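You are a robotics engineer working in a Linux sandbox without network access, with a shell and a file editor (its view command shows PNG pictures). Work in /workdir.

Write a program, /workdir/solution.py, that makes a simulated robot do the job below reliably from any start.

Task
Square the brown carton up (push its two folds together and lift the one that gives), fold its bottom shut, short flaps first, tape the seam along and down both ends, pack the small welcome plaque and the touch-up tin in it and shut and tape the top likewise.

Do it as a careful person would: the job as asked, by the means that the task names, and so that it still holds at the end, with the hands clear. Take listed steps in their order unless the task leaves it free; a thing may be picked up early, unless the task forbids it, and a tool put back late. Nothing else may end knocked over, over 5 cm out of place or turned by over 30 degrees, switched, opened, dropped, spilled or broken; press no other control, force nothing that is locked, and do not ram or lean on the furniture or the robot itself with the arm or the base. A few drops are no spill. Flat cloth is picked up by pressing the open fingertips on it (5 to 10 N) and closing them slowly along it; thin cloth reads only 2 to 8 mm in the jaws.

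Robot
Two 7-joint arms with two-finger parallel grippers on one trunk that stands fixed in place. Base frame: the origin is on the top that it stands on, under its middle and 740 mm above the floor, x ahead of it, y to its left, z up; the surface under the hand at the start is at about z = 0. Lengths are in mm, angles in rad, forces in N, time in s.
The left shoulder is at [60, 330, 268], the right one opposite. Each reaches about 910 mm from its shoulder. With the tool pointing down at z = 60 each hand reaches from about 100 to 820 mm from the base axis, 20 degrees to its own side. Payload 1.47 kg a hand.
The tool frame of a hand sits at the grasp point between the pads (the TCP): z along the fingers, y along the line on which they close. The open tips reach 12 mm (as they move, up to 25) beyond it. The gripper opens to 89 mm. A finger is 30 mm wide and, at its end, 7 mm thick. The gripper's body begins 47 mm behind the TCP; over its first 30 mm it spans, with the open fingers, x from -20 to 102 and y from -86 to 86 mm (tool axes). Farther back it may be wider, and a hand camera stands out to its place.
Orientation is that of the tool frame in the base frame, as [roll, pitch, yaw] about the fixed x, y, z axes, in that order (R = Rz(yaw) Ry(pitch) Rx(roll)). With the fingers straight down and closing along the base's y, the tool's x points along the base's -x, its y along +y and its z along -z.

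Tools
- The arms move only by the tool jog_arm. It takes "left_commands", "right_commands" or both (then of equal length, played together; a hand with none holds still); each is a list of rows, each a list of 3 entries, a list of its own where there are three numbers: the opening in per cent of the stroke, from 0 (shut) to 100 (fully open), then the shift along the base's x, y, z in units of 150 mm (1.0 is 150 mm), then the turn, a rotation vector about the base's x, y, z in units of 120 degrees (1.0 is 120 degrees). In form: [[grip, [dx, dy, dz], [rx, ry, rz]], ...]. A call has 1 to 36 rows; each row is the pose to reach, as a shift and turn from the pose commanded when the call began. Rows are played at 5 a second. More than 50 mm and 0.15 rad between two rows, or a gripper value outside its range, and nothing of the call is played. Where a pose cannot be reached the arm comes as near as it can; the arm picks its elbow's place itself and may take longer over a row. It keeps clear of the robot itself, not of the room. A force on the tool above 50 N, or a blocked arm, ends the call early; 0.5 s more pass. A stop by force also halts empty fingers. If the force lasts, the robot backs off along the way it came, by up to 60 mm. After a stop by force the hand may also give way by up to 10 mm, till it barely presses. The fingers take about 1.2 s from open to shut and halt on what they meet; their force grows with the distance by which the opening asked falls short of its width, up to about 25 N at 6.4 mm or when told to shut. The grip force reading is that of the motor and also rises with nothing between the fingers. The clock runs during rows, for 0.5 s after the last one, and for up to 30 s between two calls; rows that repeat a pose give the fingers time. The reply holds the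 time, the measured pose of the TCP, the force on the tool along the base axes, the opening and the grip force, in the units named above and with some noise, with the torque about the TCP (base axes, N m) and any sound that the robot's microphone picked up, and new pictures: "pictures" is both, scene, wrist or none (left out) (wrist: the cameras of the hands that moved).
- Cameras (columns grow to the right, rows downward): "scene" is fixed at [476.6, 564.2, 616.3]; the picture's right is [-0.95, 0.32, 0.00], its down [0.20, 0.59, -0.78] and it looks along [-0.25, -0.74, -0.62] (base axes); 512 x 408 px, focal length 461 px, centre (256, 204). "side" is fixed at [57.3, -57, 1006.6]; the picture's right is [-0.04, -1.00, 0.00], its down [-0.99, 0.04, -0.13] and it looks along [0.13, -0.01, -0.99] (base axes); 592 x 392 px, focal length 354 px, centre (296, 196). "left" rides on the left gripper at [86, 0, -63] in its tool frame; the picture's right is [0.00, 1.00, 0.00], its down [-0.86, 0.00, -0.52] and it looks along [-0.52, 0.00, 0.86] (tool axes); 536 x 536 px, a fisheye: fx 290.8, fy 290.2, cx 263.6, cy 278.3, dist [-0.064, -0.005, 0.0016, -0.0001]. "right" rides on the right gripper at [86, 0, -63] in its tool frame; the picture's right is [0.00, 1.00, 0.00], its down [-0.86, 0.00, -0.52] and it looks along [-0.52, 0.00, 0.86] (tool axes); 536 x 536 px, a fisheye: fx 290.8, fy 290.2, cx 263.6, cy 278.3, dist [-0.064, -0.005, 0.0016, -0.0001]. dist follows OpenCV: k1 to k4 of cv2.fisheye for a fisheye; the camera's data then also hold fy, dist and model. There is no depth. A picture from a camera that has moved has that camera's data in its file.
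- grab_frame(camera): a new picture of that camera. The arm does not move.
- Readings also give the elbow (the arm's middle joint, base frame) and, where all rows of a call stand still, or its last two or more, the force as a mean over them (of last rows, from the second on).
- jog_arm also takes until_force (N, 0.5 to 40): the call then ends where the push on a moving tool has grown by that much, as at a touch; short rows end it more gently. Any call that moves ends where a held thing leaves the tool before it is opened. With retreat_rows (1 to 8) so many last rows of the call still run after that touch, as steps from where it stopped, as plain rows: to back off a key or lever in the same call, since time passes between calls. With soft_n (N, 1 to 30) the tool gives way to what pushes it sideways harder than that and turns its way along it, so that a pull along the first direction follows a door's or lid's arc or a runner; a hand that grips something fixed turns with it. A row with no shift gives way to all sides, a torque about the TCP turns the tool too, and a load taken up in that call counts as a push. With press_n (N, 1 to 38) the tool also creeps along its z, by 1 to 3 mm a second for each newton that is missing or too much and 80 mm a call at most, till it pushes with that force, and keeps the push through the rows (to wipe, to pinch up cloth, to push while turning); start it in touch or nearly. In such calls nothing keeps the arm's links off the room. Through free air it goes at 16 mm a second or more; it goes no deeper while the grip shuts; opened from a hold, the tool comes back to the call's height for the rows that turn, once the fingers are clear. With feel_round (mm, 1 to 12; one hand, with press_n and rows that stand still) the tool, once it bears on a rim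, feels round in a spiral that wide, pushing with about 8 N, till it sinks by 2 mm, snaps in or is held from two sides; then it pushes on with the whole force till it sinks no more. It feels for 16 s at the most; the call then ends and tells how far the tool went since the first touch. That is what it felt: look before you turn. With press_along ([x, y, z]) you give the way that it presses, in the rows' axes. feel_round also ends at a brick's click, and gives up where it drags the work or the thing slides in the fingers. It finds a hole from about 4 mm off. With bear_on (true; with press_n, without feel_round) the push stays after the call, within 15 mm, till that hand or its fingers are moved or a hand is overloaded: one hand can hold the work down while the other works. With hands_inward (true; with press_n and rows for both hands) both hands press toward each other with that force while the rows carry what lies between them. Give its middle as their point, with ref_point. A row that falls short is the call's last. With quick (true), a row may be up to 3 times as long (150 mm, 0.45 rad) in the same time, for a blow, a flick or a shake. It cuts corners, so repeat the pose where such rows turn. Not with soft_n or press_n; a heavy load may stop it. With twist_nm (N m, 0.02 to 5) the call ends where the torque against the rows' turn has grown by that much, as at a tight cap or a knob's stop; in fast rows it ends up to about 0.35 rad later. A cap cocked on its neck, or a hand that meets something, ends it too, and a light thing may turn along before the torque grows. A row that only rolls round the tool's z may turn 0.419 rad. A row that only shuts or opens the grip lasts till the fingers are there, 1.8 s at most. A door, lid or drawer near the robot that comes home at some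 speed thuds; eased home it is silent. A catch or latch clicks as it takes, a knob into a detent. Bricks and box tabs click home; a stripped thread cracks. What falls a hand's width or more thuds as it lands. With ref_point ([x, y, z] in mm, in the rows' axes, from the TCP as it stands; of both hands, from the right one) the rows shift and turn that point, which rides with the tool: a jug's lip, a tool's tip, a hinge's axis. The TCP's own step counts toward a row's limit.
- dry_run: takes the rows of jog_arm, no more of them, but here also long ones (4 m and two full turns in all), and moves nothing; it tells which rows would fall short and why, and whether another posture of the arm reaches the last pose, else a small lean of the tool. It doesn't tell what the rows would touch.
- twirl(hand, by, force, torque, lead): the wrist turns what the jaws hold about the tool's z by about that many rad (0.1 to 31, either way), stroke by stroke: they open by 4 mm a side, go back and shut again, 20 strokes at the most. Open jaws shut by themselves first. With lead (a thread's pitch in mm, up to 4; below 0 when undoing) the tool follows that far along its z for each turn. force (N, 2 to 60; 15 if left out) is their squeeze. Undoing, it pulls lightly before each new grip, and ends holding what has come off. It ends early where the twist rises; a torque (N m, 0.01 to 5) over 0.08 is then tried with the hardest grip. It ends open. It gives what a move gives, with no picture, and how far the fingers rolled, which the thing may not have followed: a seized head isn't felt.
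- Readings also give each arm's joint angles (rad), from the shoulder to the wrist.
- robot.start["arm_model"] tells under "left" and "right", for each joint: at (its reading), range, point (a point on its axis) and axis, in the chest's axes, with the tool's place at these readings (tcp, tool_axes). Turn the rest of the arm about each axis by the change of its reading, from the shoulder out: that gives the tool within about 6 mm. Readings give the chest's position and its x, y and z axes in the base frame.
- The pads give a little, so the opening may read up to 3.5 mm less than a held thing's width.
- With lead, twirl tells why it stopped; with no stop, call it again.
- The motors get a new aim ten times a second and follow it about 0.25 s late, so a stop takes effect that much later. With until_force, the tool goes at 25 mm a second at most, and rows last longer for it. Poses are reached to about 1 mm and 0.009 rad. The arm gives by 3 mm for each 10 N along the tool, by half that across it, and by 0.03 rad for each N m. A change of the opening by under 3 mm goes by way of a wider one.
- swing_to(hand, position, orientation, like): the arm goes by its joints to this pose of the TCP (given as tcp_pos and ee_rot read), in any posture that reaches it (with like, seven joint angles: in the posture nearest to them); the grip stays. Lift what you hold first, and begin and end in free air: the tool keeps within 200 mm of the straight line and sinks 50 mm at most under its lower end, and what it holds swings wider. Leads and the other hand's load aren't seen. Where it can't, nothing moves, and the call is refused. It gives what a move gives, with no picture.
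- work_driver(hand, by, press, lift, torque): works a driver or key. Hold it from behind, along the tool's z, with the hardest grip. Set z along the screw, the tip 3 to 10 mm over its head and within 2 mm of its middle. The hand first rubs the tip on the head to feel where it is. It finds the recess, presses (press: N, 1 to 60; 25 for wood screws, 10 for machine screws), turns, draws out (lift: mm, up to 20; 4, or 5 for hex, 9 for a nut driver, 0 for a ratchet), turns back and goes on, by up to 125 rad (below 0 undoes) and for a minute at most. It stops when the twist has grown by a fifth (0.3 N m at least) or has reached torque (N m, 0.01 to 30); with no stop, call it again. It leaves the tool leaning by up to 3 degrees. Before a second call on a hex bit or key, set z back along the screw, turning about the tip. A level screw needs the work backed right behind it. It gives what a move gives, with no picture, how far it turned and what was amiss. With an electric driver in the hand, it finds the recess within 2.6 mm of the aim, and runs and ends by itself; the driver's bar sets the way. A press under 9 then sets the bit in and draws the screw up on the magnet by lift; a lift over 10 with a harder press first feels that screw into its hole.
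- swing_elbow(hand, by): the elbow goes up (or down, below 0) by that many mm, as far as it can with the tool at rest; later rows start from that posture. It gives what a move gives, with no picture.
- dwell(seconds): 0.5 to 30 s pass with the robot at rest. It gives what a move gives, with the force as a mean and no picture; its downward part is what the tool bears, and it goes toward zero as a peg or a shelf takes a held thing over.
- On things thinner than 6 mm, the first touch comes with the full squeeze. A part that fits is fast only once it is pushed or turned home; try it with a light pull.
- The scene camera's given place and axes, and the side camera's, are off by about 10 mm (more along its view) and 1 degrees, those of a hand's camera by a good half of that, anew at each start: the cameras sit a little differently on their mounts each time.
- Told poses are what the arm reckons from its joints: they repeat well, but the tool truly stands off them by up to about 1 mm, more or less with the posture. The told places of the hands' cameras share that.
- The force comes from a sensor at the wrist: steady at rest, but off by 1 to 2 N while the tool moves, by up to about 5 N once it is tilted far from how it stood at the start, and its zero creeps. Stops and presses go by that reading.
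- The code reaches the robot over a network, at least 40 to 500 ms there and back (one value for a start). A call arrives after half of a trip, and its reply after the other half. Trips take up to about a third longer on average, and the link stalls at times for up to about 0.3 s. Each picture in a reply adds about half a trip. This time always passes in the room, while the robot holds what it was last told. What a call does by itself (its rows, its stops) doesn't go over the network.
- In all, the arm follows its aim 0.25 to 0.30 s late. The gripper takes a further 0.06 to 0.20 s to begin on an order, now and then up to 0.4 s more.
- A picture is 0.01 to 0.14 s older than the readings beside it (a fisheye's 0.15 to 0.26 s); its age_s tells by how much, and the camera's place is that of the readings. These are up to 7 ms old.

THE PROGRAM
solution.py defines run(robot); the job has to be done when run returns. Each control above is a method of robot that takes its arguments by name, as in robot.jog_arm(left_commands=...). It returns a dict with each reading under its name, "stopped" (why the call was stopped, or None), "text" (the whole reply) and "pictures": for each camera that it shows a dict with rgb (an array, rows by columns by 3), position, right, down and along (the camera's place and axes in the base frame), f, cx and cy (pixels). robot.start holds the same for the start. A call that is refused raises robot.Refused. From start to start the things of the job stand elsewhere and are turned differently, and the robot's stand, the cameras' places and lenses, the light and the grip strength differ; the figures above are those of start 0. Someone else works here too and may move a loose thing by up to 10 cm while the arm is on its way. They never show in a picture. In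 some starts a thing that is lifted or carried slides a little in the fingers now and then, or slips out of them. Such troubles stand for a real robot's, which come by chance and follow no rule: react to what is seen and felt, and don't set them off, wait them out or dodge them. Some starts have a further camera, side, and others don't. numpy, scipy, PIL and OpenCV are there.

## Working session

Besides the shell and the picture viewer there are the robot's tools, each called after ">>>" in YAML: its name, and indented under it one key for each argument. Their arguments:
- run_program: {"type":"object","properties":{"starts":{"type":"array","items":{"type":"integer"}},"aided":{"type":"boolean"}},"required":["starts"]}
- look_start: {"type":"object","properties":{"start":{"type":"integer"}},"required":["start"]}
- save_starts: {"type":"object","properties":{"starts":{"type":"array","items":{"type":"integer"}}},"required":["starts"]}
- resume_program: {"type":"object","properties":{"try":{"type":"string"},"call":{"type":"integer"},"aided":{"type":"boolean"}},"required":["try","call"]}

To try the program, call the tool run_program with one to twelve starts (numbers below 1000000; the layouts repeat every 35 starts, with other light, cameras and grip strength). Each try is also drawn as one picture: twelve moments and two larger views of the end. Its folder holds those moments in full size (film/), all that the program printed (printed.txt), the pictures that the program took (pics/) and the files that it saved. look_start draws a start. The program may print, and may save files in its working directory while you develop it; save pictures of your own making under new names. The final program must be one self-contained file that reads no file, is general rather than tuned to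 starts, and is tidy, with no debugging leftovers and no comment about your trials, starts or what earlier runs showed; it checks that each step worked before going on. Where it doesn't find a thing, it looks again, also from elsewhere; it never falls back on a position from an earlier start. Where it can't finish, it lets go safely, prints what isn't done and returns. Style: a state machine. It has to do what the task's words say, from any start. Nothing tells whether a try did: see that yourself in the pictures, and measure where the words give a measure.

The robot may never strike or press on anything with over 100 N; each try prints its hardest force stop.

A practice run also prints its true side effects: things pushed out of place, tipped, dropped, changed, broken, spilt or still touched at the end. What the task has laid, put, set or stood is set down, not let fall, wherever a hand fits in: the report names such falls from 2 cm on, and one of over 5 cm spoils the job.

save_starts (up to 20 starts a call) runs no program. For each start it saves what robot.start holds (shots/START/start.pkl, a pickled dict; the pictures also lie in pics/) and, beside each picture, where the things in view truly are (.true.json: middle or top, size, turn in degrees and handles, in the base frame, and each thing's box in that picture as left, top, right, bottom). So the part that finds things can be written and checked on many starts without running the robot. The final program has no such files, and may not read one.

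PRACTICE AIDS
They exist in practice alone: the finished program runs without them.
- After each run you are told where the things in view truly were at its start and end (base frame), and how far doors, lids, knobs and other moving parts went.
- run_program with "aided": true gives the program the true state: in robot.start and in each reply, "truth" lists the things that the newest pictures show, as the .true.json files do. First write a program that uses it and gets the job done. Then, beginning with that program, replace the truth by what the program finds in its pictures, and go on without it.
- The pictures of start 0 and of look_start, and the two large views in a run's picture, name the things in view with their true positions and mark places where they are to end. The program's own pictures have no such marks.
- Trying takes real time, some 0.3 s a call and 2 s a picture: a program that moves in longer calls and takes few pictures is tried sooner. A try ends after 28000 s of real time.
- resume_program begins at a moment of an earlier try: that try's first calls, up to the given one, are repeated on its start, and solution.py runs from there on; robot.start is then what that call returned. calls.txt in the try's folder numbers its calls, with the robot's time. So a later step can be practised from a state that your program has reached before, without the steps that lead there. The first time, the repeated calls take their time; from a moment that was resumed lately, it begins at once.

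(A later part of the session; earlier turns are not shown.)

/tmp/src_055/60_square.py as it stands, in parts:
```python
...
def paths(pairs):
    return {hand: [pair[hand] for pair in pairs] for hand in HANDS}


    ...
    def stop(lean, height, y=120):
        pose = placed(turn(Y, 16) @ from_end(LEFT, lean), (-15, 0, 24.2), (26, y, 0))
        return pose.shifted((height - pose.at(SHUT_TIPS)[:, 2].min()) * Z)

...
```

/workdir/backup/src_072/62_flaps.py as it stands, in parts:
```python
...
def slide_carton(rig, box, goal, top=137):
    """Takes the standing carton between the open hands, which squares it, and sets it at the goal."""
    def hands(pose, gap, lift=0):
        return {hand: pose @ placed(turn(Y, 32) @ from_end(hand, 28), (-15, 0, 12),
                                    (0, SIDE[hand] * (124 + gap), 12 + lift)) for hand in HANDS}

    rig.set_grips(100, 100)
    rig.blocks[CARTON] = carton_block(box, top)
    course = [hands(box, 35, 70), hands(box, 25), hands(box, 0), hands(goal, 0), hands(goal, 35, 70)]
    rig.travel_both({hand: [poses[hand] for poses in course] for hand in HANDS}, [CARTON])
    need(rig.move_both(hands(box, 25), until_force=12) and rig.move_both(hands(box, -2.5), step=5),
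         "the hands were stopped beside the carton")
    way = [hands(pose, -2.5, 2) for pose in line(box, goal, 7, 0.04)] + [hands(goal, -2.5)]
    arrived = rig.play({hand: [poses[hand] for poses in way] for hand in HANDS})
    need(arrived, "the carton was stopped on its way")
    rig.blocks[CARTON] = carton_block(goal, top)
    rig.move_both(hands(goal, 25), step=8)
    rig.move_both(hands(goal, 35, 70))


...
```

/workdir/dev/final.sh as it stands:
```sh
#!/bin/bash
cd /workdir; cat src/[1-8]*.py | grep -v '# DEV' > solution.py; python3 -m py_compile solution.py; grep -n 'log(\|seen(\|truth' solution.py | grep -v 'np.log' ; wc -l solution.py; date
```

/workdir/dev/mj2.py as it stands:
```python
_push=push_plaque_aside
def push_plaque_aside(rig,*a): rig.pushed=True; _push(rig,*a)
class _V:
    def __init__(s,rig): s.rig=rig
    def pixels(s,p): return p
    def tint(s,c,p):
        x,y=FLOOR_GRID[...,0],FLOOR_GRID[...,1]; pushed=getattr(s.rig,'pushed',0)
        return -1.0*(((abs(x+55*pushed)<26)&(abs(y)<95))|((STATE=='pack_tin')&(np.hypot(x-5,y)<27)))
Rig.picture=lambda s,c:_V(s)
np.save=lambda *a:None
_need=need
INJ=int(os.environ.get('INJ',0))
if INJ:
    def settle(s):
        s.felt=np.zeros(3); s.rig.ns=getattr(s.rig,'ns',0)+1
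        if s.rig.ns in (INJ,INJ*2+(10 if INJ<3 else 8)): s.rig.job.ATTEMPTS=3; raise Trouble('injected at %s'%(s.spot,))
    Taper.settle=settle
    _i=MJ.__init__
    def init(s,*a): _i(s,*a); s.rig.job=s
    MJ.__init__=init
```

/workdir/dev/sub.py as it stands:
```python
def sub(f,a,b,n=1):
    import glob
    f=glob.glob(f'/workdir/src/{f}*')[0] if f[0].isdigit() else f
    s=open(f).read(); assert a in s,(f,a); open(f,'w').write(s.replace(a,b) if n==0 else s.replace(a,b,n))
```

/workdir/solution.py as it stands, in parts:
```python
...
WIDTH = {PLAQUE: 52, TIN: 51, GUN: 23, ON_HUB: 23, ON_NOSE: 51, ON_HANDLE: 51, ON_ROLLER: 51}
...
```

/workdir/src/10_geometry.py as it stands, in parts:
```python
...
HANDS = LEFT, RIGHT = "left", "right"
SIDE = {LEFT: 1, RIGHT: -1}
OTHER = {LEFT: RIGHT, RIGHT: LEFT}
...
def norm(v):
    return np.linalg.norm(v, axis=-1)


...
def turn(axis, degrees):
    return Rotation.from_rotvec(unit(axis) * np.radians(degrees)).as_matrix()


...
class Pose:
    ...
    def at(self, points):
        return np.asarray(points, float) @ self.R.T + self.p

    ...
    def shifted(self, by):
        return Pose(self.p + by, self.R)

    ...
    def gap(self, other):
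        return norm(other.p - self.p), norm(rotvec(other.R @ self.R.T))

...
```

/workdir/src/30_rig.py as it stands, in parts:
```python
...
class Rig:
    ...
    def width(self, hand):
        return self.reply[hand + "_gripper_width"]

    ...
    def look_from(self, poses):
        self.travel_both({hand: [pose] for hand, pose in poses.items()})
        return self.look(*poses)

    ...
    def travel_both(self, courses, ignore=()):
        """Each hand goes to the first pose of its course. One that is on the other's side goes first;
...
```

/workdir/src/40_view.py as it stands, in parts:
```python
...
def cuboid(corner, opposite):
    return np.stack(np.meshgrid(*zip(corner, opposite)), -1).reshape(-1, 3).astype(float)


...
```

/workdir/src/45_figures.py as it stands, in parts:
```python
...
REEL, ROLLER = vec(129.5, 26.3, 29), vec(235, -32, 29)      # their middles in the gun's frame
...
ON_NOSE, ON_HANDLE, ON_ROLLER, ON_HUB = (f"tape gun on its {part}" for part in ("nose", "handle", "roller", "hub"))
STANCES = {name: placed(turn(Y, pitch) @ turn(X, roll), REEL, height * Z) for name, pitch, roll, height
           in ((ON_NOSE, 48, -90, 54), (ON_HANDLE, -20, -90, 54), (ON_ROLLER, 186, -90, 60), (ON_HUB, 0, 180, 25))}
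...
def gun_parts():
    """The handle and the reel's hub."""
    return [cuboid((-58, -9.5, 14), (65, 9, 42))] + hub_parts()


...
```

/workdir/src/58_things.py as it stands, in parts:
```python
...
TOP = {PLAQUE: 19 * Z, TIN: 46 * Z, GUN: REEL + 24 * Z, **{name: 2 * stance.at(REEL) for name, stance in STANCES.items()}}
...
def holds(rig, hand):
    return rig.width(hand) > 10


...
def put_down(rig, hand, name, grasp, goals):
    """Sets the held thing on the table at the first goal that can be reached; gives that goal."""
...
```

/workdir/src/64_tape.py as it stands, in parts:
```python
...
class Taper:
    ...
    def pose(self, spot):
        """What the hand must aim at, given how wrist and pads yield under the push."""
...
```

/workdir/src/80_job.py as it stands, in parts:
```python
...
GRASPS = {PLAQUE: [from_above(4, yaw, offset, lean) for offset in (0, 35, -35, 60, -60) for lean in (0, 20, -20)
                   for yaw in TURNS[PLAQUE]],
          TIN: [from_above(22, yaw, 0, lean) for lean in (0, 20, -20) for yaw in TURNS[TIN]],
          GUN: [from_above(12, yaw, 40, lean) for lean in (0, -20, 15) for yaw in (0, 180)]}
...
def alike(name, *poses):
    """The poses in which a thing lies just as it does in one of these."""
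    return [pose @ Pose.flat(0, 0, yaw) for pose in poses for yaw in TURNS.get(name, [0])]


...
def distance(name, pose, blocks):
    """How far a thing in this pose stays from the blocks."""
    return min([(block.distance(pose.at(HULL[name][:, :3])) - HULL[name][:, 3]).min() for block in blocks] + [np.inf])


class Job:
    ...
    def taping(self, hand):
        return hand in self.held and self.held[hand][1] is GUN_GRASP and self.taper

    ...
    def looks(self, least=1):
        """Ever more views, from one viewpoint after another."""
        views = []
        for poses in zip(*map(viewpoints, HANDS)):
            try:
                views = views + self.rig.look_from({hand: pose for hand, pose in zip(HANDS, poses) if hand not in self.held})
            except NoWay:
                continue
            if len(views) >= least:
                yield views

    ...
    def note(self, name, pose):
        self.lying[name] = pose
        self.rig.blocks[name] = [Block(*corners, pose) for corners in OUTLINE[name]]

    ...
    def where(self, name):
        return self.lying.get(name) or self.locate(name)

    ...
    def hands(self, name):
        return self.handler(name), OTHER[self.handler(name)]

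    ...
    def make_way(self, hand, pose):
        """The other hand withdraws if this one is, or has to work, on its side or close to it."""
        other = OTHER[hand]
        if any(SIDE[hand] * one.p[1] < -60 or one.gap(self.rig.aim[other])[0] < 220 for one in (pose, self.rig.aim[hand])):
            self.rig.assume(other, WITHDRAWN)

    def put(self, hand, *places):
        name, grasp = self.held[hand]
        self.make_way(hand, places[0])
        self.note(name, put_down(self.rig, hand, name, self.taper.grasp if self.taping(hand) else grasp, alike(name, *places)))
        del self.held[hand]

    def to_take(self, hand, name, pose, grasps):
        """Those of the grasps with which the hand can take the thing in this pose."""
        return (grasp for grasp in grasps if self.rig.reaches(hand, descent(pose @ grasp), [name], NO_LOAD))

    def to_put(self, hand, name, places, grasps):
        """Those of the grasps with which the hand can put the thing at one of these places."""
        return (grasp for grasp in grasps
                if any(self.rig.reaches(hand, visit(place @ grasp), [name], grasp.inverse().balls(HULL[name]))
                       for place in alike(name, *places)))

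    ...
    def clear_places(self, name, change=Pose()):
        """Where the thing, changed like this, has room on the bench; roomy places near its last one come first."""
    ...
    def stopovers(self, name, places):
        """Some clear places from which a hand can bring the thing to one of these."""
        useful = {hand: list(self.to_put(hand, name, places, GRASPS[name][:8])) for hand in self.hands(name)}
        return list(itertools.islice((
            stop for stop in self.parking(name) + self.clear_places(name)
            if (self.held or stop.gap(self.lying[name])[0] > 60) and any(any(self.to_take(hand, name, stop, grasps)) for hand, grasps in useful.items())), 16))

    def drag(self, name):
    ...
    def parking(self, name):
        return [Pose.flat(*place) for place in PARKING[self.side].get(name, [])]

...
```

```bash
cd /workdir; python3 - <<'E'
exec(open('dev/sub.py').read())
sub('58','    return rig.width(hand) > 10\n','    return rig.grip[hand] == 0 and rig.width(hand) > 10\n')
E
awk 'length>120 && !/# DEV/ {print FILENAME": "FNR": "$0}' src/*.py; cat src/10_geometry.py | sed -n 1,45p; cat src/20_arms.py
```

```text
src/40_view.py: 28:         return self.centre + self.focal * local[..., :2] * (angle * np.polyval(self.bend, angle ** 2) / aside)[..., None]
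src/45_figures.py: 42:     parts = [cuboid((-58, -9.5, 19), (33, 9, 47)), reel[reel[:, 1] > 42]] if name == ON_HUB else [gun_parts()[0], reel, tape]
src/58_things.py: 16: TOP = {PLAQUE: 19 * Z, TIN: 46 * Z, GUN: REEL + 24 * Z, **{name: 2 * stance.at(REEL) for name, stance in STANCES.items()}}
src/62_flaps.py: 44:     rig.travel_both(paths([hands(box, 35, 70), hands(box, 25), hands(box, 0), hands(goal, 0), hands(goal, 35, 70)]), [CARTON])
src/80_job.py: 144:                 views = views + self.rig.look_from({hand: pose for hand, pose in zip(HANDS, poses) if hand not in self.held})
src/80_job.py: 249:         if any(SIDE[hand] * one.p[1] < -60 or one.gap(self.rig.aim[other])[0] < 220 for one in (pose, self.rig.aim[hand])):
src/80_job.py: 255:         self.note(name, put_down(self.rig, hand, name, self.taper.grasp if self.taping(hand) else grasp, alike(name, *places)))
src/80_job.py: 300:             if (self.held or stop.gap(self.lying[name])[0] > 60) and any(any(self.to_take(hand, name, stop, grasps)) for hand, grasps in useful.items())), 16))
src/80_job.py: 311:         ways = sorted(filter(free, (turn(Z, yaw) @ X * length for yaw in range(0, 360, 30) for length in (80, 160, 240))),
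src/80_job.py: 328:             if not self.held and distance(name, self.where(name), self.rig.blocks.get(("doubtful", self.side), [])) < 120:
import contextlib
import functools
import itertools
import re

import cv2
import numpy as np
from scipy import ndimage, optimize
from scipy.spatial.transform import Rotation

X, Y, Z = np.eye(3)
HANDS = LEFT, RIGHT = "left", "right"
SIDE = {LEFT: 1, RIGHT: -1}
OTHER = {LEFT: RIGHT, RIGHT: LEFT}


class Trouble(Exception):
    """A step did not work."""


class NoWay(Trouble):
    """An arm cannot get somewhere."""


def need(condition, complaint):
    if not condition:
        raise Trouble(complaint)


# ---------------------------------------------------------------- geometry

def vec(*values):
    return np.array(values, float)


def norm(v):
    return np.linalg.norm(v, axis=-1)


def unit(v):
    v = np.asarray(v, float)
    return v / norm(v)[..., None]


def sind(degrees):
# ---------------------------------------------------------------- the arms' shape and reach

LOW = vec(-3.054, -2.024, -3.054, -0.052, -3.054, -1.658, -3.054)
HIGH = vec(3.054, 2.059, 3.054, 3.159, 3.054, 3.106, 3.054)
# The postures in which steps begin: upper arm and wrist not flipped, so that the ways between them are short.
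USUAL = vec(-2.5, -1.75, -1.8, 1.0, -1.8, 0.4, -2.85), vec(2.5, 1.4, 1.8, 3.1, 1.8, 2.6, 2.85)
WITHDRAWN = vec(0.65, -0.7, -0.8, 1.9, -0.55, 2.0, -2.0)       # leaves the other arm the most room
LINKS = ((0, 0, 268), (-90, 0, 0), (90, 0, 293), (90, 52.5, 0),
         (90, 77.5, 342.5), (90, 0, 0), (-90, 76, 247))      # twist, length, offset
# Balls that cover an arm: link, centre in that link's frame, radius.
BALLS = np.array([
    (0, 0, 0, -45, 58), (0, 0, 45, -10, 58), (1, 0, -20, 85, 55), (1, 0, -85, 65, 58),
    (1, 0, -150, 15, 56), (2, 5, 0, -85, 52), (2, 40, 0, -20, 58), (2, 52, -45, 0, 52),
    (3, 10, -10, 75, 52), (3, 50, -60, 55, 55), (3, 77, -115, 10, 52),
    (4, 0, 0, -175, 48), (4, 0, 15, -120, 48), (4, 0, 55, -70, 42), (4, 0, 65, 0, 48),
    (5, 0, 0, 0, 48), (5, 40, 0, 0, 52), (6, 0, 0, -250, 44), (6, 0, 0, -205, 44),
    (6, 0, 0, -160, 46), (6, 0, 22, -115, 40), (6, 0, -22, -115, 40), (6, 0, 26, -70, 34),
    (6, 0, -26, -70, 34), (6, -42, 0, -98, 27), (6, 52, 0, -103, 16), (6, 88, 0, -78, 22),
    (6, 0, 0, -20, 22), (6, 0, 0, 8, 17)], float)
JAW_BALLS = np.array([(0, 66, -62, 22), (0, -66, -62, 22), (0, 50, -25, 18), (0, -50, -25, 18),
                      (0, 48, -3, 15), (0, -48, -3, 15)], float)
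NO_LOAD = np.zeros((0, 4))
CAMERA = Pose((86, 0, -63), turn(Y, -31.1))     # z: its view; x: up in its picture


def joint_signs(hand):
    """The left arm is the mirror image of the right one."""
    return vec(-SIDE[hand], 1, -SIDE[hand], -1, -SIDE[hand], 1, -SIDE[hand])


def link_frames(hand, q):
    """Origins (n, 7, 3) and axes (n, 7, 3, 3) of the links; the last is the tool."""
    angles = np.atleast_2d(q) * joint_signs(hand) + vec(0, 0, 0, np.pi, 0, 0, 0)
    count = len(angles)
    origins, frames = np.empty((count, 7, 3)), np.empty((count, 7, 3, 3))
    p = np.tile(vec(60, 330 * SIDE[hand], 0), (count, 1))
    x, y, z = (np.tile(axis, (count, 1)) for axis in (X, Y, Z))
    cosines, sines = np.cos(angles), np.sin(angles)
    for k, (twist, length, offset) in enumerate(LINKS):
        if twist:
            y, z = (z, -y) if twist > 0 else (-z, y)
        p = p + length * x + offset * z
        c, s = cosines[:, k, None], sines[:, k, None]
        x, y = c * x + s * y, c * y - s * x
        origins[:, k] = p
        frames[:, k, :, 0], frames[:, k, :, 1], frames[:, k, :, 2] = x, y, z
    return origins, frames


def tool_pose(hand, q):
    origins, frames = link_frames(hand, q)
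    return Pose(origins[0, 6], frames[0, 6])


def reach(hand, pose, q, rounds=6, ease=0.0):
    """Moves each posture in q to the tool pose; gives them and which got there."""
    q = np.atleast_2d(q).astype(float)
    for k in range(rounds + 1):
        origins, frames = link_frames(hand, q)
        error = np.hstack([(pose.p - origins[:, 6]) / 300,
                           rotvec(pose.R @ frames[:, 6].transpose(0, 2, 1))])
        there = norm(error) < 2e-3
        if k == rounds or (there.all() and not ease):
            return q, there
        spin = frames[..., 2] * joint_signs(hand)[:, None]
        slope = np.concatenate([np.cross(spin, origins[:, 6:] - origins) / 300, spin], 2)
        jacobian = slope.transpose(0, 2, 1)
        inverse = slope @ np.linalg.inv(jacobian @ slope + 1e-3 * np.eye(6))
        step = inverse @ error[..., None]
        if ease and k < rounds - 5:
            strain = ((2 * q - HIGH - LOW) / (HIGH - LOW)) ** 5
            step -= ease * (np.eye(7) - inverse @ jacobian) @ strain[..., None]
        step = step[..., 0]
        step *= np.minimum(1, 0.5 / (np.abs(step).max(1, keepdims=True) + 1e-9))
        q = np.clip(q + step, LOW, HIGH)


def joint_room(q):
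    return np.minimum(q - LOW, HIGH - q).min(-1)


def poise(hand, q):
    """How far the elbow is over the tool and the tool from being upturned: below zero, swing_to
    takes another posture than the one that is asked."""
    origins, frames = link_frames(hand, q)
    return np.column_stack([origins[:, 3, 2] - origins[:, 6, 2] - 20, 55 - 200 * frames[:, 6, 2, 2]])


def arm_balls(hand, q, extra):
    """Centres (n, m, 3), radii and links of an arm's balls with `extra` ones on its tool."""
    balls = np.vstack([BALLS, np.column_stack([np.full(len(extra), 6), extra])])
    links = balls[:, 0].astype(int)
    if hand == "left":
        balls[np.isin(links, (0, 2, 4)), 2] *= -1
        balls[np.isin(links, (1, 3, 5)), 3] *= -1
    origins, frames = link_frames(hand, q)
    centres = origins[:, links] + np.einsum("nmij,mj->nmi", frames[:, links], balls[:, 1:4])
    return centres, balls[:, 4], links


class Block:
    """A box to keep clear of, between two corners in the frame `pose`."""

    def __init__(self, corner, opposite, pose=Pose()):
        corner, opposite = vec(*corner), vec(*opposite)
        self.to_local = (pose @ Pose((corner + opposite) / 2)).inverse()
        self.half = np.abs(opposite - corner) / 2

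    def distance(self, points):
        over = np.abs(self.to_local.at(points)) - self.half
        return norm(np.maximum(over, 0)) + np.minimum(over.max(-1), 0)


MAST = [Block((-110, -32, 0), (65, 32, 118)), Block((-130, -70, 720), (45, 70, 900))]


def post_distance(points, x, y, height, radius):
    above = np.maximum(points[..., 2] - height, 0)
    return np.sqrt((points[..., 0] - x) ** 2 + (points[..., 1] - y) ** 2 + above ** 2) - radius


def ball_gaps(centres, radii, other_centres, other_radii):
    apart = norm(centres[:, :, None] - other_centres[:, None])
    return (apart - radii[:, None] - other_radii).min((1, 2))


class Space:
    """The free space of one arm: what it carries, the other arm and the room."""

    def __init__(self, hand, extra, other, blocks):
        self.hand, self.extra, self.other, self.blocks = hand, extra, other, blocks

    def gaps(self, q):
        """For each posture, the gaps to the table, to the arm itself and to each obstacle."""
        centres, radii, links = arm_balls(self.hand, q, self.extra)
        side, number, far = SIDE[self.hand], np.arange(len(links)), links >= 4
        table = (centres[..., 2] - radii - 20 * (radii > 39))[:, links > 1].min(1)
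        itself = (post_distance(centres[:, far], 60, 330 * side, 200, 58) - np.maximum(radii[far], 35)).min(1)
        for outer, inner, slack in ((number >= 13, links <= 1, 15), (number >= len(BALLS), links <= 3, 0),
                                    (links == 6, links <= 3, 15)):
            itself = np.minimum(itself, slack + ball_gaps(centres[:, outer], radii[outer],
                                                          centres[:, inner], radii[inner]))
        distances = [post_distance(centres, 0, 0, 1200, 28), post_distance(centres, 0, 0, 30, 52),
                     post_distance(centres, 60, -330 * side, 260, 58)]
        distances += [block.distance(centres) for block in MAST + self.blocks]
        gaps = [table, itself] + [(distance - radii)[:, links > 0].min(1) for distance in distances]
        if self.other is not None:
            gaps.append(ball_gaps(centres[:, links > 1], radii[links > 1], *self.other))
        return np.column_stack(gaps)

    def clearance(self, q, border=None):
        """The least gap in each posture; past the y of `border` is the other arm's room."""
        gaps = self.gaps(q)
        least = np.minimum(gaps[:, 0] + 35, gaps[:, 1:].min(1))
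        if border is None:
            return least
        centres, radii, _ = arm_balls(self.hand, q, self.extra)
        return np.minimum(least, 2 * (SIDE[self.hand] * (centres[..., 1] - border) - radii).min(1))

    def postures(self, poses, now, seeds, beside=None):
        """(merit, posture) at the first pose from which the arm follows them all, best first.
        `beside` has the poses that the other hand goes through meanwhile."""
        random = np.random.default_rng(0)
        q = np.vstack([now, now + random.normal(0, 0.5, (seeds // 4, 7)), random.uniform(*USUAL, (seeds, 7))])
        q, there = reach(self.hand, poses[0], np.clip(q, *USUAL), rounds=25, ease=0.08)
        first = q = q[there & (np.clip(q, *USUAL) == q).all(1)]
        if not len(q):
            return []
        room, clear, haste = joint_room(q), self.clearance(q), np.zeros(len(q))
        borders = [(a.p[1] + b.p[1]) / 2 for a, b in zip(poses, beside or ())] or [-2000 * SIDE[self.hand]] * len(poses)
        for k in range(1, len(poses)):
            way = line(poses[k - 1], poses[k], 25, 0.12)
            for pose, border in zip(way, np.linspace(borders[k - 1], borders[k], len(way) + 1)[1:]):
                moved, there = reach(self.hand, pose, q)
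                haste = np.maximum(haste, np.abs(moved - q).max(1))
                q = moved
                room = np.where(there, np.minimum(room, joint_room(q)), -1)
                clear = np.minimum(clear, self.clearance(q, border))
        merit = (4 * np.minimum(room, 0.4) + np.minimum(clear, 45) / 20 - 3 * np.maximum(haste - 0.2, 0)
                 - 0.15 * norm(first - now) - 0.1 * norm(first[:, [2, 4]])
                 + np.minimum(poise(self.hand, first)[:, 0] - 40, 0) / 50)
        usable = (room > 0.06) & (clear > 0) & (haste < 0.7)
        self.report = [(round(room[k], 2), round(clear[k]), round(haste[k], 2)) for k in np.argsort(-merit)[:2]]  # DEV
        return [(merit[k], first[k]) for k in np.argsort(-merit) if usable[k]]

    def raised(self, q):
        """Postures like q with the tool lifted, or drawn back and lifted."""
        pose = tool_pose(self.hand, q)
        tries = [reach(self.hand, pose.shifted(up * Z - back * pose.R[:, 2]), q, 12)
                 for up, back in ((70, 0), (50, 50), (125, 0), (160, 20))]
        return [moved[0] for moved, there in tries if there[0]]

    def between(self, a, b, share=0.5, detour=0, noise=0):
        """A posture between a and b whose tool is between theirs in height, reach and tilt, too."""
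        weights, middle = vec(1 - share, share), a + share * (b - a)
        origins, frames = link_frames(self.hand, [a, b, middle])
        out, R = (origins[:, 6] - origins[:, 0]) * (1, 1, 0), frames[2, 6]
        p = origins[0, 0] * (1, 1, 0) + unit(out[2]) * (weights @ norm(out[:2])) + weights @ origins[:2, 6, 2] * Z
        up = R @ unit(weights @ frames[:2, 6, 2] + 1e-6)
        q, there = reach(self.hand, Pose(p + detour, turn(Z, 180) @ turn(up + Z, 180) @ R), middle + noise, 12)
        return q[0] if there[0] else middle

    def stops(self, a, b, depth=3):
        """Postures after a up to b, so close that the tool neither soars nor sinks between them."""
        origins, frames = link_frames(self.hand, np.linspace(a, b, 9))
        tips, ups = origins[:, 6], frames[:, 6, 2]
        bow = tips - np.linspace(tips[0], tips[-1], 9)
        if not depth or (norm(bow).max() < 110 and -30 < bow[:, 2].min() and bow[:, 2].max() < 60
                         and norm(ups - np.linspace(ups[0], ups[-1], 9)).max() < 0.45):
            return [b]
        middle = self.between(a, b)
        return self.stops(a, middle, depth - 1) + self.stops(middle, b, depth - 1)

    def load_middle(self, q):
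        origins, frames = link_frames(self.hand, q)
        return origins[:, 6] + frames[:, 6] @ self.extra[len(JAW_BALLS):, :3].mean(0)

    def way(self, start, end, random, voids=()):
        """Postures that lead from start to end by straight, free stretches, with the load over none
        of the voids; or None."""
        def margins(q):
            gaps = self.gaps(q)
            return np.column_stack([gaps - vec(80, 45, 45, *[30] * (gaps.shape[1] - 4), 55), poise(self.hand, q),
                                    *(void.distance(self.load_middle(q)) for void in voids)])

        given = margins([start, end]) - 2

        def allowed(q):
            eased = np.minimum(given[0] + 40 * norm(q - start)[:, None], given[1] + 40 * norm(q - end)[:, None])
            return (margins(q) >= np.minimum(eased, 0)).all(1)

        def free(a, b):
            stops = [a] + self.stops(a, b)
            return allowed(np.vstack([np.linspace(c, d, int(np.abs(d - c).max() / 0.06) + 2)
                                      for c, d in zip(stops, stops[1:])])).all()

        def shortened(path):
            short = [start]
            while path:
                k = next(k for k in range(len(path) - 1, -1, -1) if k == 0 or free(short[-1], path[k]))
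                short += self.stops(short[-1], path[k])
                path = path[k + 1:]
            return short

        def effort(path):
            highest = link_frames(self.hand, path)[0][:, 6, 2].max()
            return norm(np.diff(path, axis=0)).sum() + 0.3 * len(path) + highest / 100

        def detour(wide):
            return self.between(start, end, random.random(), random.normal((0, 0, 60), 60 + 100 * wide),
                                random.normal(0, 0.2 + wide, 7))

        def leap(tree, aim):
            nearest = sorted(tree, key=lambda path: norm(path[-1] - aim) + 0.3 * len(path))[:2]
            path = next((path + [aim] for path in nearest if free(path[-1], aim)), None)
            tree += [path] if path else []
            return path

        def creep(tree, aim):
            path = tree[norm(np.array([path[-1] for path in tree]) - aim).argmin()]
            q = np.linspace(path[-1], aim, 4 * int(np.abs(aim - path[-1]).max() / 0.2 + 1) + 1)[1:]
            for stop in q[np.cumprod(allowed(q)) > 0][3::4]:
                path = path + [stop]
                tree.append(path)
            return path

        if free(start, end):
            return self.stops(start, end)
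        trees, found = ([[start]], [[end]]), []
        detours = (aim for aim in map(detour, np.linspace(0, 0.3, 70))
                   if (margins(aim) > 0).all() and (np.clip(aim, *USUAL) == aim).all())
        for aim in itertools.chain(self.raised(start), self.raised(end), detours):
            there, back = (leap(tree, aim) for tree in trees)
            found += [shortened(there[1:] + back[-2::-1])] if there and back else []
            if len(found) > 3:
                break
        for attempt in range(0 if found else 700):
            order = 1 if attempt % 2 else -1
            one, other = trees[::order]
            near = one[random.integers(len(one))][-1] + random.normal(0, 0.4, 7)
            path = creep(one, np.clip(near if attempt % 3 else detour(0.6), LOW + 0.1, HIGH - 0.1))
            there, back = (path, creep(other, path[-1]))[::order]
            if np.allclose(there[-1], back[-1]):
                return shortened(there[1:] + back[-2::-1])[1:]
        return min(found, key=effort)[1:] if found else None
```

```bash
cd /workdir; export OMP_NUM_THREADS=1; sed -n 20,30p src/40_view.py; sed -n 1,72p src/45_figures.py; sed -n 30,60p src/62_flaps.py
```

```text
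    @property
    def pose(self):
        return self.told @ Pose(self.mount[:3], Rotation.from_rotvec(self.mount[3:]).as_matrix())

    def pixels(self, points):
        local = self.pose.inverse().at(points)
        aside = norm(local[..., :2]) + 1e-9
        angle = np.minimum(np.arctan2(aside, local[..., 2]), 1.6)
        return self.centre + self.focal * local[..., :2] * (angle * np.polyval(self.bend, angle ** 2) / aside)[..., None]

    def holds(self, pixels):
# ---------------------------------------------------------------- how the things look
# Each colour is scaled so that the thing stands out from the table by about 1.

THINGS = CARTON, GUN, PLAQUE, TIN = "carton", "tape gun", "plaque", "tin"
BROWN, RED, GREEN, DARK_GREEN = vec(2, 0, -2), vec(1.1, -1.6, 0.5), vec(-2.2, 3, -1.1), vec(-1.5, 2, -1)
ORANGE, GREY = vec(1, 1.5, -2.5), vec(1, 1, 1) / 3
REEL, ROLLER = vec(129.5, 26.3, 29), vec(235, -32, 29)      # their middles in the gun's frame
ROLLER_RADIUS = 12.5
# The other ways in which a fallen gun can rest: its pose over the spot under its reel.
ON_NOSE, ON_HANDLE, ON_ROLLER, ON_HUB = (f"tape gun on its {part}" for part in ("nose", "handle", "roller", "hub"))
STANCES = {name: placed(turn(Y, pitch) @ turn(X, roll), REEL, height * Z) for name, pitch, roll, height
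           in ((ON_NOSE, 48, -90, 54), (ON_HANDLE, -20, -90, 54), (ON_ROLLER, 186, -90, 60), (ON_HUB, 0, 180, 25))}


def flat_parts():
    """The flat carton about the middle of the wall it lies on; the fold at y = -290 gives."""
    return [np.vstack([cuboid((-135, 117, 0), (135, 117, 7)), cuboid((-137, -288, 4.5), (137, -288, 12))])]


def plaque_parts():
    return [cuboid((-93, -25, 3), (93, 25, 19))]


def tin_parts():
    """The dab of paint on the lid."""
    return [disc(0, 0, 46, 9.2)]


def hub_parts():
    return [disc(*REEL[:2], 52.7, 36.6)]


def gun_parts():
    """The handle and the reel's hub."""
    return [cuboid((-58, -9.5, 14), (65, 9, 42))] + hub_parts()


def fallen_parts(name):
    """The gun's handle, its reel and the tape from there round the roller, as far as its plate lets them show."""
    reel = np.vstack([disc(*REEL[:2], z, 53) for z in (5, 52)])
    tape = np.vstack([[(169, 61, z), *disc(*ROLLER[:2], z, ROLLER_RADIUS)[::3]] for z in (5, 52)])
    parts = [cuboid((-58, -9.5, 19), (33, 9, 47)), reel[reel[:, 1] > 42]] if name == ON_HUB else [gun_parts()[0], reel, tape]
    return [STANCES[name].at(part) for part in parts]


def tube_parts(angle):
    """The opened carton lying on its side, its end walls risen by this angle."""
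    wall = cuboid((-135, -121, 0), (135, 121, 0))
    return [np.vstack([wall + (0, 85 * cosd(angle), 2), wall + (0, -85 * cosd(angle), 6 + 170 * sind(angle))])]


def box_figure(box, flaps):
    """The standing carton, which may be a little skew, with its upper flaps (left, right, far, near)
    folded by about these angles."""
    def parts(skew, *angles):
        built = [cuboid((-88.5, -123.5, 1), (88.5, 123.5, box.p[2] + 49))]
        for angle, hinge, half in zip(angles, ((0, 122, 46.5), (0, -122, 46.5), (87, 0, 50.5), (-87, 0, 50.5)),
                                      (83, 83, 119, 119)):
            outward = unit(hinge * vec(1, 1, 0))
            along, normal = flap_axes(outward, angle)
            built.append(hinge + box.p[2] * Z + cuboid((0, -half, -1.5), (86, half, 1.5))
                         @ np.array([along, np.cross(Z, outward), normal]))
        return [part + np.outer(part[:, 0], sind(skew) * Y) for part in built]

    return Figure(BROWN, parts, box, (0, *flaps), (2, 4, 4, 4, 4))


LOOKS = {CARTON: (BROWN, flat_parts, range(-90, 90, 5)), GUN: (RED, gun_parts, range(0, 360, 8)),
         PLAQUE: (DARK_GREEN, plaque_parts, range(0, 180, 8)), TIN: (GREEN, tin_parts, [0]),
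         **{name: (BROWN / 2, functools.partial(fallen_parts, name), range(0, 360, 10)) for name in STANCES}}


    tip = SHUT_TIPS.mean(0)
    stand_off = 2 - ((SHUT_TIPS - tip) @ R.T @ normal).min()
    return placed(R, tip, hinge + radius * along + stand_off * normal)


def slide_carton(rig, box, goal, top=137):
    """Takes the standing carton between the open hands, which squares it, and sets it at the goal."""
    def hands(pose, gap, lift=0):
        return {hand: pose @ placed(turn(Y, tilt) @ from_end(hand, 28), (-15, 0, 12),
                                    (0, SIDE[hand] * (124 + gap), 12 + lift)) for hand in HANDS}

    rig.set_grips(100, 100)
    rig.blocks[CARTON] = carton_block(box, top)
    tilt = 32 if box.p[0] - 0.4 * box.p[1] < 270 else 10        # less where the leaflet's stand is close
    rig.travel_both(paths([hands(box, 35, 70), hands(box, 25), hands(box, 0), hands(goal, 0), hands(goal, 35, 70)]), [CARTON])
    need(rig.move_both(hands(box, 25), until_force=12) and rig.move_both(hands(box, -2.5), step=5),
         "the hands were stopped beside the carton")
    way = [hands(pose, -2.5, 2) for pose in line(box, goal, 7, 0.04)] + [hands(goal, -2.5)]
    need(rig.play(paths(way)), "the carton was stopped on its way")
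    rig.blocks[CARTON] = carton_block(goal, top)
    rig.move_both(hands(goal, 25), step=8)
    rig.move_both(hands(goal, 35, 70))


def fold_short_flaps(rig, box, deepest):
    """Folds both short flaps in at once, far past level, since they spring back."""
    def pushing(hand, angle):
        R = turn(Y, np.interp(angle, (0, 80), (8, 0))) @ from_end(hand, np.interp(angle, (100, 160), (15, 0)))
        return box @ on_flap(R, vec(0, 122 * SIDE[hand], 46.5), SIDE[hand] * Y, angle, 58)

    def fold(angles, **options):
```

```bash
cd /workdir; export OMP_NUM_THREADS=1; cat > /tmp/e.py <<'E'
exec(open('dev/sub.py').read())
sub('40','''        return self.centre + self.focal * local[..., :2] * (angle * np.polyval(self.bend, angle ** 2) / aside)[..., None]
''','''        scale = angle * np.polyval(self.bend, angle ** 2) / aside
        return self.centre + self.focal * local[..., :2] * scale[..., None]
''')
sub('45','''    parts = [cuboid((-58, -9.5, 19), (33, 9, 47)), reel[reel[:, 1] > 42]] if name == ON_HUB else [gun_parts()[0], reel, tape]
''','''    parts = [gun_parts()[0], reel, tape]
    if name == ON_HUB:
        parts = [cuboid((-58, -9.5, 19), (33, 9, 47)), reel[reel[:, 1] > 42]]
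''')
sub('58','''TOP = {PLAQUE: 19 * Z, TIN: 46 * Z, GUN: REEL + 24 * Z, **{name: 2 * stance.at(REEL) for name, stance in STANCES.items()}}
''','''TOP = {PLAQUE: 19 * Z, TIN: 46 * Z, GUN: REEL + 24 * Z}
TOP.update({name: 2 * stance.at(REEL) for name, stance in STANCES.items()})
''')
sub('62','''    rig.travel_both(paths([hands(box, 35, 70), hands(box, 25), hands(box, 0), hands(goal, 0), hands(goal, 35, 70)]), [CARTON])
''','''    course = [hands(box, 35, 70), hands(box, 25), hands(box, 0), hands(goal, 0), hands(goal, 35, 70)]
    rig.travel_both(paths(course), [CARTON])
''')
sub('80','''        for poses in zip(*map(viewpoints, HANDS)):
            try:
                views = views + self.rig.look_from({hand: pose for hand, pose in zip(HANDS, poses) if hand not in self.held})
''','''        for poses in zip(*map(viewpoints, HANDS)):
            free = {hand: pose for hand, pose in zip(HANDS, poses) if hand not in self.held}
            try:
                views = views + self.rig.look_from(free)
''')
sub('80','''        other = OTHER[hand]
        if any(SIDE[hand] * one.p[1] < -60 or one.gap(self.rig.aim[other])[0] < 220 for one in (pose, self.rig.aim[hand])):
''','''        other, aim = OTHER[hand], self.rig.aim
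        if any(SIDE[hand] * one.p[1] < -60 or one.gap(aim[other])[0] < 220 for one in (pose, aim[hand])):
''')
sub('80','''        self.make_way(hand, places[0])
        self.note(name, put_down(self.rig, hand, name, self.taper.grasp if self.taping(hand) else grasp, alike(name, *places)))
''','''        grasp = self.taper.grasp if self.taping(hand) else grasp
        self.make_way(hand, places[0])
        self.note(name, put_down(self.rig, hand, name, grasp, alike(name, *places)))
''')
sub('80','''        useful = {hand: list(self.to_put(hand, name, places, GRASPS[name][:8])) for hand in self.hands(name)}
        return list(itertools.islice((
            stop for stop in self.parking(name) + self.clear_places(name)
            if (self.held or stop.gap(self.lying[name])[0] > 60) and any(any(self.to_take(hand, name, stop, grasps)) for hand, grasps in useful.items())), 16))
''','''        grasps = {hand: list(self.to_put(hand, name, places, GRASPS[name][:8])) for hand in self.hands(name)}
        stops = [stop for stop in self.parking(name) + self.clear_places(name)
                 if self.held or stop.gap(self.lying[name])[0] > 60]
        useful = (stop for stop in stops if any(any(self.to_take(hand, name, stop, grasps[hand])) for hand in grasps))
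        return list(itertools.islice(useful, 16))
''')
sub('80','''        ways = sorted(filter(free, (turn(Z, yaw) @ X * length for yaw in range(0, 360, 30) for length in (80, 160, 240))),
                      key=lambda way: 0.3 * norm(way) - min(distance(name, pose.shifted(way), blocks), 70))
''','''        ways = [turn(Z, yaw) @ X * length for yaw in range(0, 360, 30) for length in (80, 160, 240)]
        ways = sorted(filter(free, ways),
                      key=lambda way: 0.3 * norm(way) - min(distance(name, pose.shifted(way), blocks), 70))
''')
sub('80','''            if not self.held and distance(name, self.where(name), self.rig.blocks.get(("doubtful", self.side), [])) < 120:
''','''            doubtful = self.rig.blocks.get(("doubtful", self.side), [])
            if not self.held and distance(name, self.where(name), doubtful) < 120:
''')
E
python3 /tmp/e.py; cat dev/mj.py | head -30; time python3 dev/mj.py 2 0 5 16 27 2>&1 | tail -8; dev/final.sh
```

```text
exec(open('/workdir/dev/mock.py').read())
import pickle
def seen(*a): pass
def need(c,m): pass
def holds(*a): return True
def tape_share(*a): return 1
def log(*a):
    global STATE
    if a[0]=='STATE': STATE=a[1]
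    if a[0] in('ROWS','DEVIATES') and '-r' in sys.argv: print(STATE,*a,tool_pose(a[1],a[3]).p.round())
Taper.settle=lambda s:setattr(s,'felt',np.zeros(3))
Taper.sighted_grasp=lambda s:GUN_GRASP
Rig.bear=lambda *a,**k:True
Rig.picture=lambda s,c:None
TR=pickle.load(open('/workdir/dev/truth.pkl','rb'))
def layout(s):
    T=TR[s]; o={}
    c=T.get('brown carton'); i=T.get('brown carton inside')
    o[CARTON]=Pose.flat(*c['centre'][:2],c['yaw']+90) if c else Pose.flat(*i['top'][:2],i['yaw']+90)@Pose((45,0,0))
    turned=cosd(o[CARTON].yaw)<0
    for n,k,d in ((PLAQUE,'small welcome plaque',(280,180,60)),(TIN,'touch-up tin',(110,170,0)),(GUN,'red tape gun',(265,470,190) if turned else (60,-570,0))):
        t=T.get(k); o[n]=Pose.flat(*(t['handles'][0] if 'handles' in t else t['centre'])[:2],t['yaw']) if t else Pose.flat(*d)
    for (n,k),v in pickle.load(open('/workdir/dev/seen.pkl','rb')).items():
        if n==s: o[k]=Pose.flat(*v)
    if s==16: o[GUN]=Pose.flat(234,544,186)
    if s==27: o[GUN]=Pose.flat(215,535,200)
    return o
class MJ(Job):
    def __init__(s,n,noise=0):
        st=pickle.load(open(f'/workdir/shots/{n%35}/start.pkl','rb')); s.rng=np.random.default_rng(n); s.noise=noise
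clear_bench (bottom): the fingers do not get round the plaque
start 5 ended in clear_bench bottom calls 29 swings 13 carried 0 edge 99 cpu 4
clear_bench (bottom): the fingers do not get round the plaque
clear_bench (bottom): the fingers do not get round the plaque
start 16 ended in clear_bench bottom calls 26 swings 10 carried 0 edge 99 cpu 3
clear_bench (bottom): the fingers do not get round the plaque
clear_bench (bottom): the fingers do not get round the plaque
start 27 ended in clear_bench bottom calls 28 swings 12 carried 0 edge 99 cpu 3
2058 solution.py
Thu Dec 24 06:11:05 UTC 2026
real	0m12.373s
user	0m12.214s
sys	0m0.146s
```

```bash
cd /workdir; export OMP_NUM_THREADS=1; python3 - <<'E'
s=open('dev/mj.py').read()
s=s.replace("def tape_share(*a)","""_gt=grip_thing
def grip_thing(rig,hand,name,target):
    rig.width=lambda h:WIDTH[name]
    try: _gt(rig,hand,name,target)
    finally: del rig.width
def tape_share(*a)""",1)
open('dev/mj.py','w').write(s)
E
time python3 dev/mj.py 2 0 5 16 27 2>&1 | tail -8; dev/final.sh; cp src/*.py backup/src_077/; cp solution.py backup/solution_078.py
```

```text
start 0 ended in inspect_tape top calls 339 swings 146 carried 530 edge 30 cpu 26
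start 5 ended in inspect_tape top calls 347 swings 154 carried 495 edge 30 cpu 31
start 16 ended in inspect_tape top calls 439 swings 208 carried 523 edge -10 cpu 49
start 27 ended in inspect_tape top calls 441 swings 210 carried 529 edge -10 cpu 38
2058 solution.py
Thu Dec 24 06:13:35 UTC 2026
real	2m25.129s
user	2m22.395s
sys	0m2.272s
```

>>> run_program:
  starts: [1110,1111,1112,1113,1114,1115,1116,1117,1118,1119,1120,1121]

```text
start 1110: the program ran to its end; ended at 1067 s after 495 calls; force stops 0; side effects: none; picture: runs/078_start1110/film.png
truly, at the start (base frame, mm): brown carton middle [167.0, -135.0, 2.0], turned -106.0 degrees; small welcome plaque middle [328.0, 112.0, 10.0], turned -125.0 degrees; brown carton inside top [124.0, -123.0, 89.0], turned -106.0 degrees; touch-up tin middle [161.0, 166.0, 23.0], turned -173.0 degrees; carton leaflet middle [502.0, -255.0, 133.0], turned -79.0 degrees; brown carton back top flap middle [210.0, -324.0, 12.0], turned to 0.0 degrees (shut 90.0, open 0.0); brown carton front top flap middle [257.0, -161.0, 2.0], turned to 0.0 degrees (shut 90.0, open 0.0); brown carton left top flap middle [263.0, -126.0, 9.0], turned to 0.0 degrees (shut 90.0, open 0.0); brown carton back wall middle [120.0, -299.0, 12.0], turned to 178.0 degrees (shut 90.0, open 0.0); brown carton left wall middle [176.0, -101.0, 9.0], turned to 2.0 degrees (shut 90.0, open 0.0); red tape gun middle [178.0, -544.0, 29.0], turned 22.0 degrees; brown carton left bottom flap middle [90.0, -77.0, 9.0], turned to 0.0 degrees (shut 90.0, open 0.0)
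truly, at the end (base frame, mm): brown carton middle [292.0, -40.0, 52.0], turned -92.0 degrees; small welcome plaque middle [151.0, -27.0, 17.0], turned 85.0 degrees; brown carton inside top [205.0, -37.0, 8.0], turned -92.0 degrees; touch-up tin middle [210.0, -47.0, 27.0], turned -173.0 degrees; brown carton right top flap middle [202.0, -115.0, 99.0], turned to 89.9 degrees (shut 90.0, open 0.0); brown carton front top flap middle [249.0, -39.0, 103.0], turned to 89.8 degrees (shut 90.0, open 0.0); brown carton left top flap middle [208.0, 42.0, 99.0], turned to 89.9 degrees (shut 90.0, open 0.0); brown carton back top flap middle [161.0, -35.0, 103.0], turned to 90.2 degrees (shut 90.0, open 0.0); brown carton right wall middle [200.0, -158.0, 52.0], turned to 90.1 degrees (shut 90.0, open 0.0); brown carton left wall middle [210.0, 85.0, 52.0], turned to 90.1 degrees (shut 90.0, open 0.0); brown carton back wall middle [118.0, -33.0, 52.0], turned to 89.9 degrees (shut 90.0, open 0.0); carton leaflet middle [502.0, -255.0, 133.0], turned -79.0 degrees; brown carton left bottom flap middle [208.0, 42.0, 5.0], turned to 89.8 degrees (shut 90.0, open 0.0); brown carton front bottom flap middle [249.0, -39.0, 2.0], turned to 90.0 degrees (shut 90.0, open 0.0); brown carton back bottom flap middle [161.0, -35.0, 2.0], turned to 90.0 degrees (shut 90.0, open 0.0)
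truly, parts that move: brown carton back top flap turns from 90 (shut) to 0 (open) degrees: 0 at the start, 0 to 90.3 on the way, 90.2 at the end; brown carton front top flap turns from 90 (shut) to 0 (open) degrees: 0 at the start, 0 to 90.3 on the way, 89.8 at the end; brown carton left top flap turns from 90 (shut) to 0 (open) degrees: 0 at the start, -0.1 to 135.2 on the way, 89.9 at the end; brown carton back wall turns from 90 (shut) to 0 (open) degrees: 178 at the start, 71.3 to 178 on the way, 89.9 at the end; brown carton left wall turns from 90 (shut) to 0 (open) degrees: 2 at the start, 2 to 108.7 on the way, 90.1 at the end; brown carton left bottom flap turns from 90 (shut) to 0 (open) degrees: 0 at the start, 0 to 142.5 on the way, 89.8 at the end; brown carton front bottom flap turns from 90 (shut) to 0 (open) degrees: 0 at the start, -1.5 to 90.3 on the way, 90 at the end; brown carton back bottom flap turns from 90 (shut) to 0 (open) degrees: 0 at the start, -2.4 to 90.3 on the way, 90 at the end
pack_tin (top): the fingers do not get round the tin
The carton is packed and taped.

start 1111: the program ran to its end; ended at 1089 s after 576 calls; force stops 0; side effects: none; picture: runs/078_start1111/film.png
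truly, at the start (base frame, mm): brown carton middle [162.0, -36.0, 2.0], turned -107.0 degrees; small welcome plaque middle [323.0, 339.0, 10.0], turned 109.0 degrees; brown carton inside top [119.0, -23.0, 89.0], turned -107.0 degrees; touch-up tin middle [169.0, 210.0, 23.0], turned 101.0 degrees; carton leaflet middle [552.0, -96.0, 133.0], turned -73.0 degrees; brown carton left top flap middle [258.0, -29.0, 9.0], turned to 0.0 degrees (shut 90.0, open 0.0); brown carton front top flap middle [251.0, -63.0, 2.0], turned to 0.0 degrees (shut 90.0, open 0.0); brown carton left wall middle [172.0, -2.0, 9.0], turned to 2.0 degrees (shut 90.0, open 0.0); brown carton back top flap middle [201.0, -226.0, 12.0], turned to 0.0 degrees (shut 90.0, open 0.0); brown carton left bottom flap middle [86.0, 24.0, 9.0], turned to 0.0 degrees (shut 90.0, open 0.0); brown carton front bottom flap middle [72.0, -8.0, 2.0], turned to 0.0 degrees (shut 90.0, open 0.0); brown carton back wall middle [112.0, -198.0, 12.0], turned to 178.0 degrees (shut 90.0, open 0.0)
truly, at the end (base frame, mm): brown carton middle [294.0, -34.0, 52.0], turned -93.0 degrees; small welcome plaque middle [152.0, -20.0, 17.0], turned 86.0 degrees; brown carton inside top [207.0, -30.0, 8.0], turned -93.0 degrees; touch-up tin middle [210.0, -40.0, 27.0], turned 151.0 degrees; brown carton right top flap middle [203.0, -109.0, 99.0], turned to 89.9 degrees (shut 90.0, open 0.0); brown carton front top flap middle [251.0, -32.0, 103.0], turned to 89.8 degrees (shut 90.0, open 0.0); brown carton left top flap middle [211.0, 49.0, 99.0], turned to 89.9 degrees (shut 90.0, open 0.0); brown carton back top flap middle [164.0, -28.0, 103.0], turned to 90.1 degrees (shut 90.0, open 0.0); brown carton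 right wall middle [201.0, -152.0, 52.0], turned to 90.0 degrees (shut 90.0, open 0.0); brown carton left wall middle [213.0, 92.0, 52.0], turned to 90.0 degrees (shut 90.0, open 0.0); brown carton back wall middle [120.0, -26.0, 52.0], turned to 90.0 degrees (shut 90.0, open 0.0); brown carton left bottom flap middle [211.0, 49.0, 5.0], turned to 89.8 degrees (shut 90.0, open 0.0); brown carton front bottom flap middle [251.0, -32.0, 2.0], turned to 90.0 degrees (shut 90.0, open 0.0); brown carton back bottom flap middle [164.0, -28.0, 2.0], turned to 90.0 degrees (shut 90.0, open 0.0); carton leaflet middle [552.0, -96.0, 133.0], turned -73.0 degrees
truly, parts that move: brown carton left top flap turns from 90 (shut) to 0 (open) degrees: 0 at the start, 0 to 135.1 on the way, 89.9 at the end; brown carton front top flap turns from 90 (shut) to 0 (open) degrees: 0 at the start, -0.3 to 90.3 on the way, 89.8 at the end; brown carton left wall turns from 90 (shut) to 0 (open) degrees: 2 at the start, 2 to 109 on the way, 90 at the end; brown carton back top flap turns from 90 (shut) to 0 (open) degrees: 0 at the start, 0 to 90.3 on the way, 90.1 at the end; brown carton left bottom flap turns from 90 (shut) to 0 (open) degrees: 0 at the start, 0 to 142.8 on the way, 89.8 at the end; brown carton front bottom flap turns from 90 (shut) to 0 (open) degrees: 0 at the start, -1.5 to 90.3 on the way, 90 at the end; brown carton back wall turns from 90 (shut) to 0 (open) degrees: 178 at the start, 71 to 178 on the way, 90 at the end; brown carton back bottom flap turns from 90 (shut) to 0 (open) degrees: 0 at the start, -2.3 to 90.3 on the way, 90 at the end
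clear_bench (bottom): the tin has slipped out of the hand
pack_tin (top): the fingers do not get round the tin
pack_tin (top): the tin has slipped out of the hand
tack (top): the right arm was stopped on its way
The carton is packed and taped.

start 1112: the program ran to its end; ended at 1348 s after 592 calls; force stops 0; side effects: none; picture: runs/078_start1112/film.png
truly, at the start (base frame, mm): brown carton middle [154.0, 76.0, 2.0], turned 83.0 degrees; small welcome plaque middle [20.0, -111.0, 10.0], turned 7.0 degrees; brown carton inside top [198.0, 71.0, 89.0], turned 83.0 degrees; touch-up tin middle [173.0, -157.0, 23.0], turned 7.0 degrees; brown carton back bottom flap middle [268.0, 233.0, 12.0], turned to 0.0 degrees (shut 90.0, open 0.0); brown carton right bottom flap middle [269.0, 268.0, 5.0], turned to -0.0 degrees (shut 90.0, open 0.0); brown carton front bottom flap middle [247.0, 64.0, 2.0], turned to 0.0 degrees (shut 90.0, open 0.0); brown carton left bottom flap middle [239.0, 30.0, 9.0], turned to 0.0 degrees (shut 90.0, open 0.0); brown carton back wall middle [175.0, 245.0, 12.0], turned to 178.0 degrees (shut 90.0, open 0.0); brown carton right wall middle [180.0, 280.0, 5.0], turned to 2.0 degrees (shut 90.0, open 0.0); brown carton left wall middle [150.0, 41.0, 9.0], turned to 2.0 degrees (shut 90.0, open 0.0); brown carton back top flap middle [82.0, 256.0, 12.0], turned to 0.0 degrees (shut 90.0, open 0.0); brown carton right top flap middle [90.0, 291.0, 5.0], turned to -0.0 degrees (shut 90.0, open 0.0)
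truly, at the end (base frame, mm): brown carton middle [119.0, -35.0, 52.0], turned 88.0 degrees; small welcome plaque middle [151.0, -24.0, 17.0], turned -95.0 degrees; brown carton inside top [205.0, -38.0, 8.0], turned 88.0 degrees; touch-up tin middle [209.0, -46.0, 27.0], turned 6.0 degrees; brown carton left top flap middle [203.0, -117.0, 99.0], turned to 89.9 degrees (shut 90.0, open 0.0); brown carton back top flap middle [249.0, -39.0, 103.0], turned to 89.9 degrees (shut 90.0, open 0.0); brown carton right top flap middle [208.0, 41.0, 99.0], turned to 89.9 degrees (shut 90.0, open 0.0); brown carton front top flap middle [162.0, -36.0, 103.0], turned to 90.2 degrees (shut 90.0, open 0.0); brown carton left wall middle [201.0, -160.0, 52.0], turned to 89.9 degrees (shut 90.0, open 0.0); brown carton right wall middle [210.0, 84.0, 52.0], turned to 89.9 degrees (shut 90.0, open 0.0); brown carton back wall middle [292.0, -41.0, 52.0], turned to 90.1 degrees (shut 90.0, open 0.0); brown carton left bottom flap middle [203.0, -117.0, 5.0], turned to 89.8 degrees (shut 90.0, open 0.0); brown carton back bottom flap middle [249.0, -39.0, 2.0], turned to 90.0 degrees (shut 90.0, open 0.0); brown carton front bottom flap middle [162.0, -36.0, 2.0], turned to 90.0 degrees (shut 90.0, open 0.0)
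truly, parts that move: brown carton back bottom flap turns from 90 (shut) to 0 (open) degrees: 0 at the start, -1.5 to 90.3 on the way, 90 at the end; brown carton right bottom flap turns from 90 (shut) to 0 (open) degrees: -0 at the start, -0 to 141.3 on the way, 89.8 at the end; brown carton front bottom flap turns from 90 (shut) to 0 (open) degrees: 0 at the start, -1.5 to 90.3 on the way, 90 at the end; brown carton left bottom flap turns from 90 (shut) to 0 (open) degrees: 0 at the start, 0 to 151.8 on the way, 89.8 at the end; brown carton back wall turns from 90 (shut) to 0 (open) degrees: 178 at the start, 71.3 to 178 on the way, 90.1 at the end; brown carton right wall turns from 90 (shut) to 0 (open) degrees: 2 at the start, 2 to 108.7 on the way, 89.9 at the end; brown carton left wall turns from 90 (shut) to 0 (open) degrees: 2 at the start, 2 to 108.7 on the way, 89.9 at the end; brown carton back top flap turns from 90 (shut) to 0 (open) degrees: 0 at the start, -0.5 to 90.3 on the way, 89.9 at the end
The carton is packed and taped.

start 1113: the program ran to its end; ended at 724 s after 403 calls; force stops 0; side effects: none; picture: runs/078_start1113/film.png
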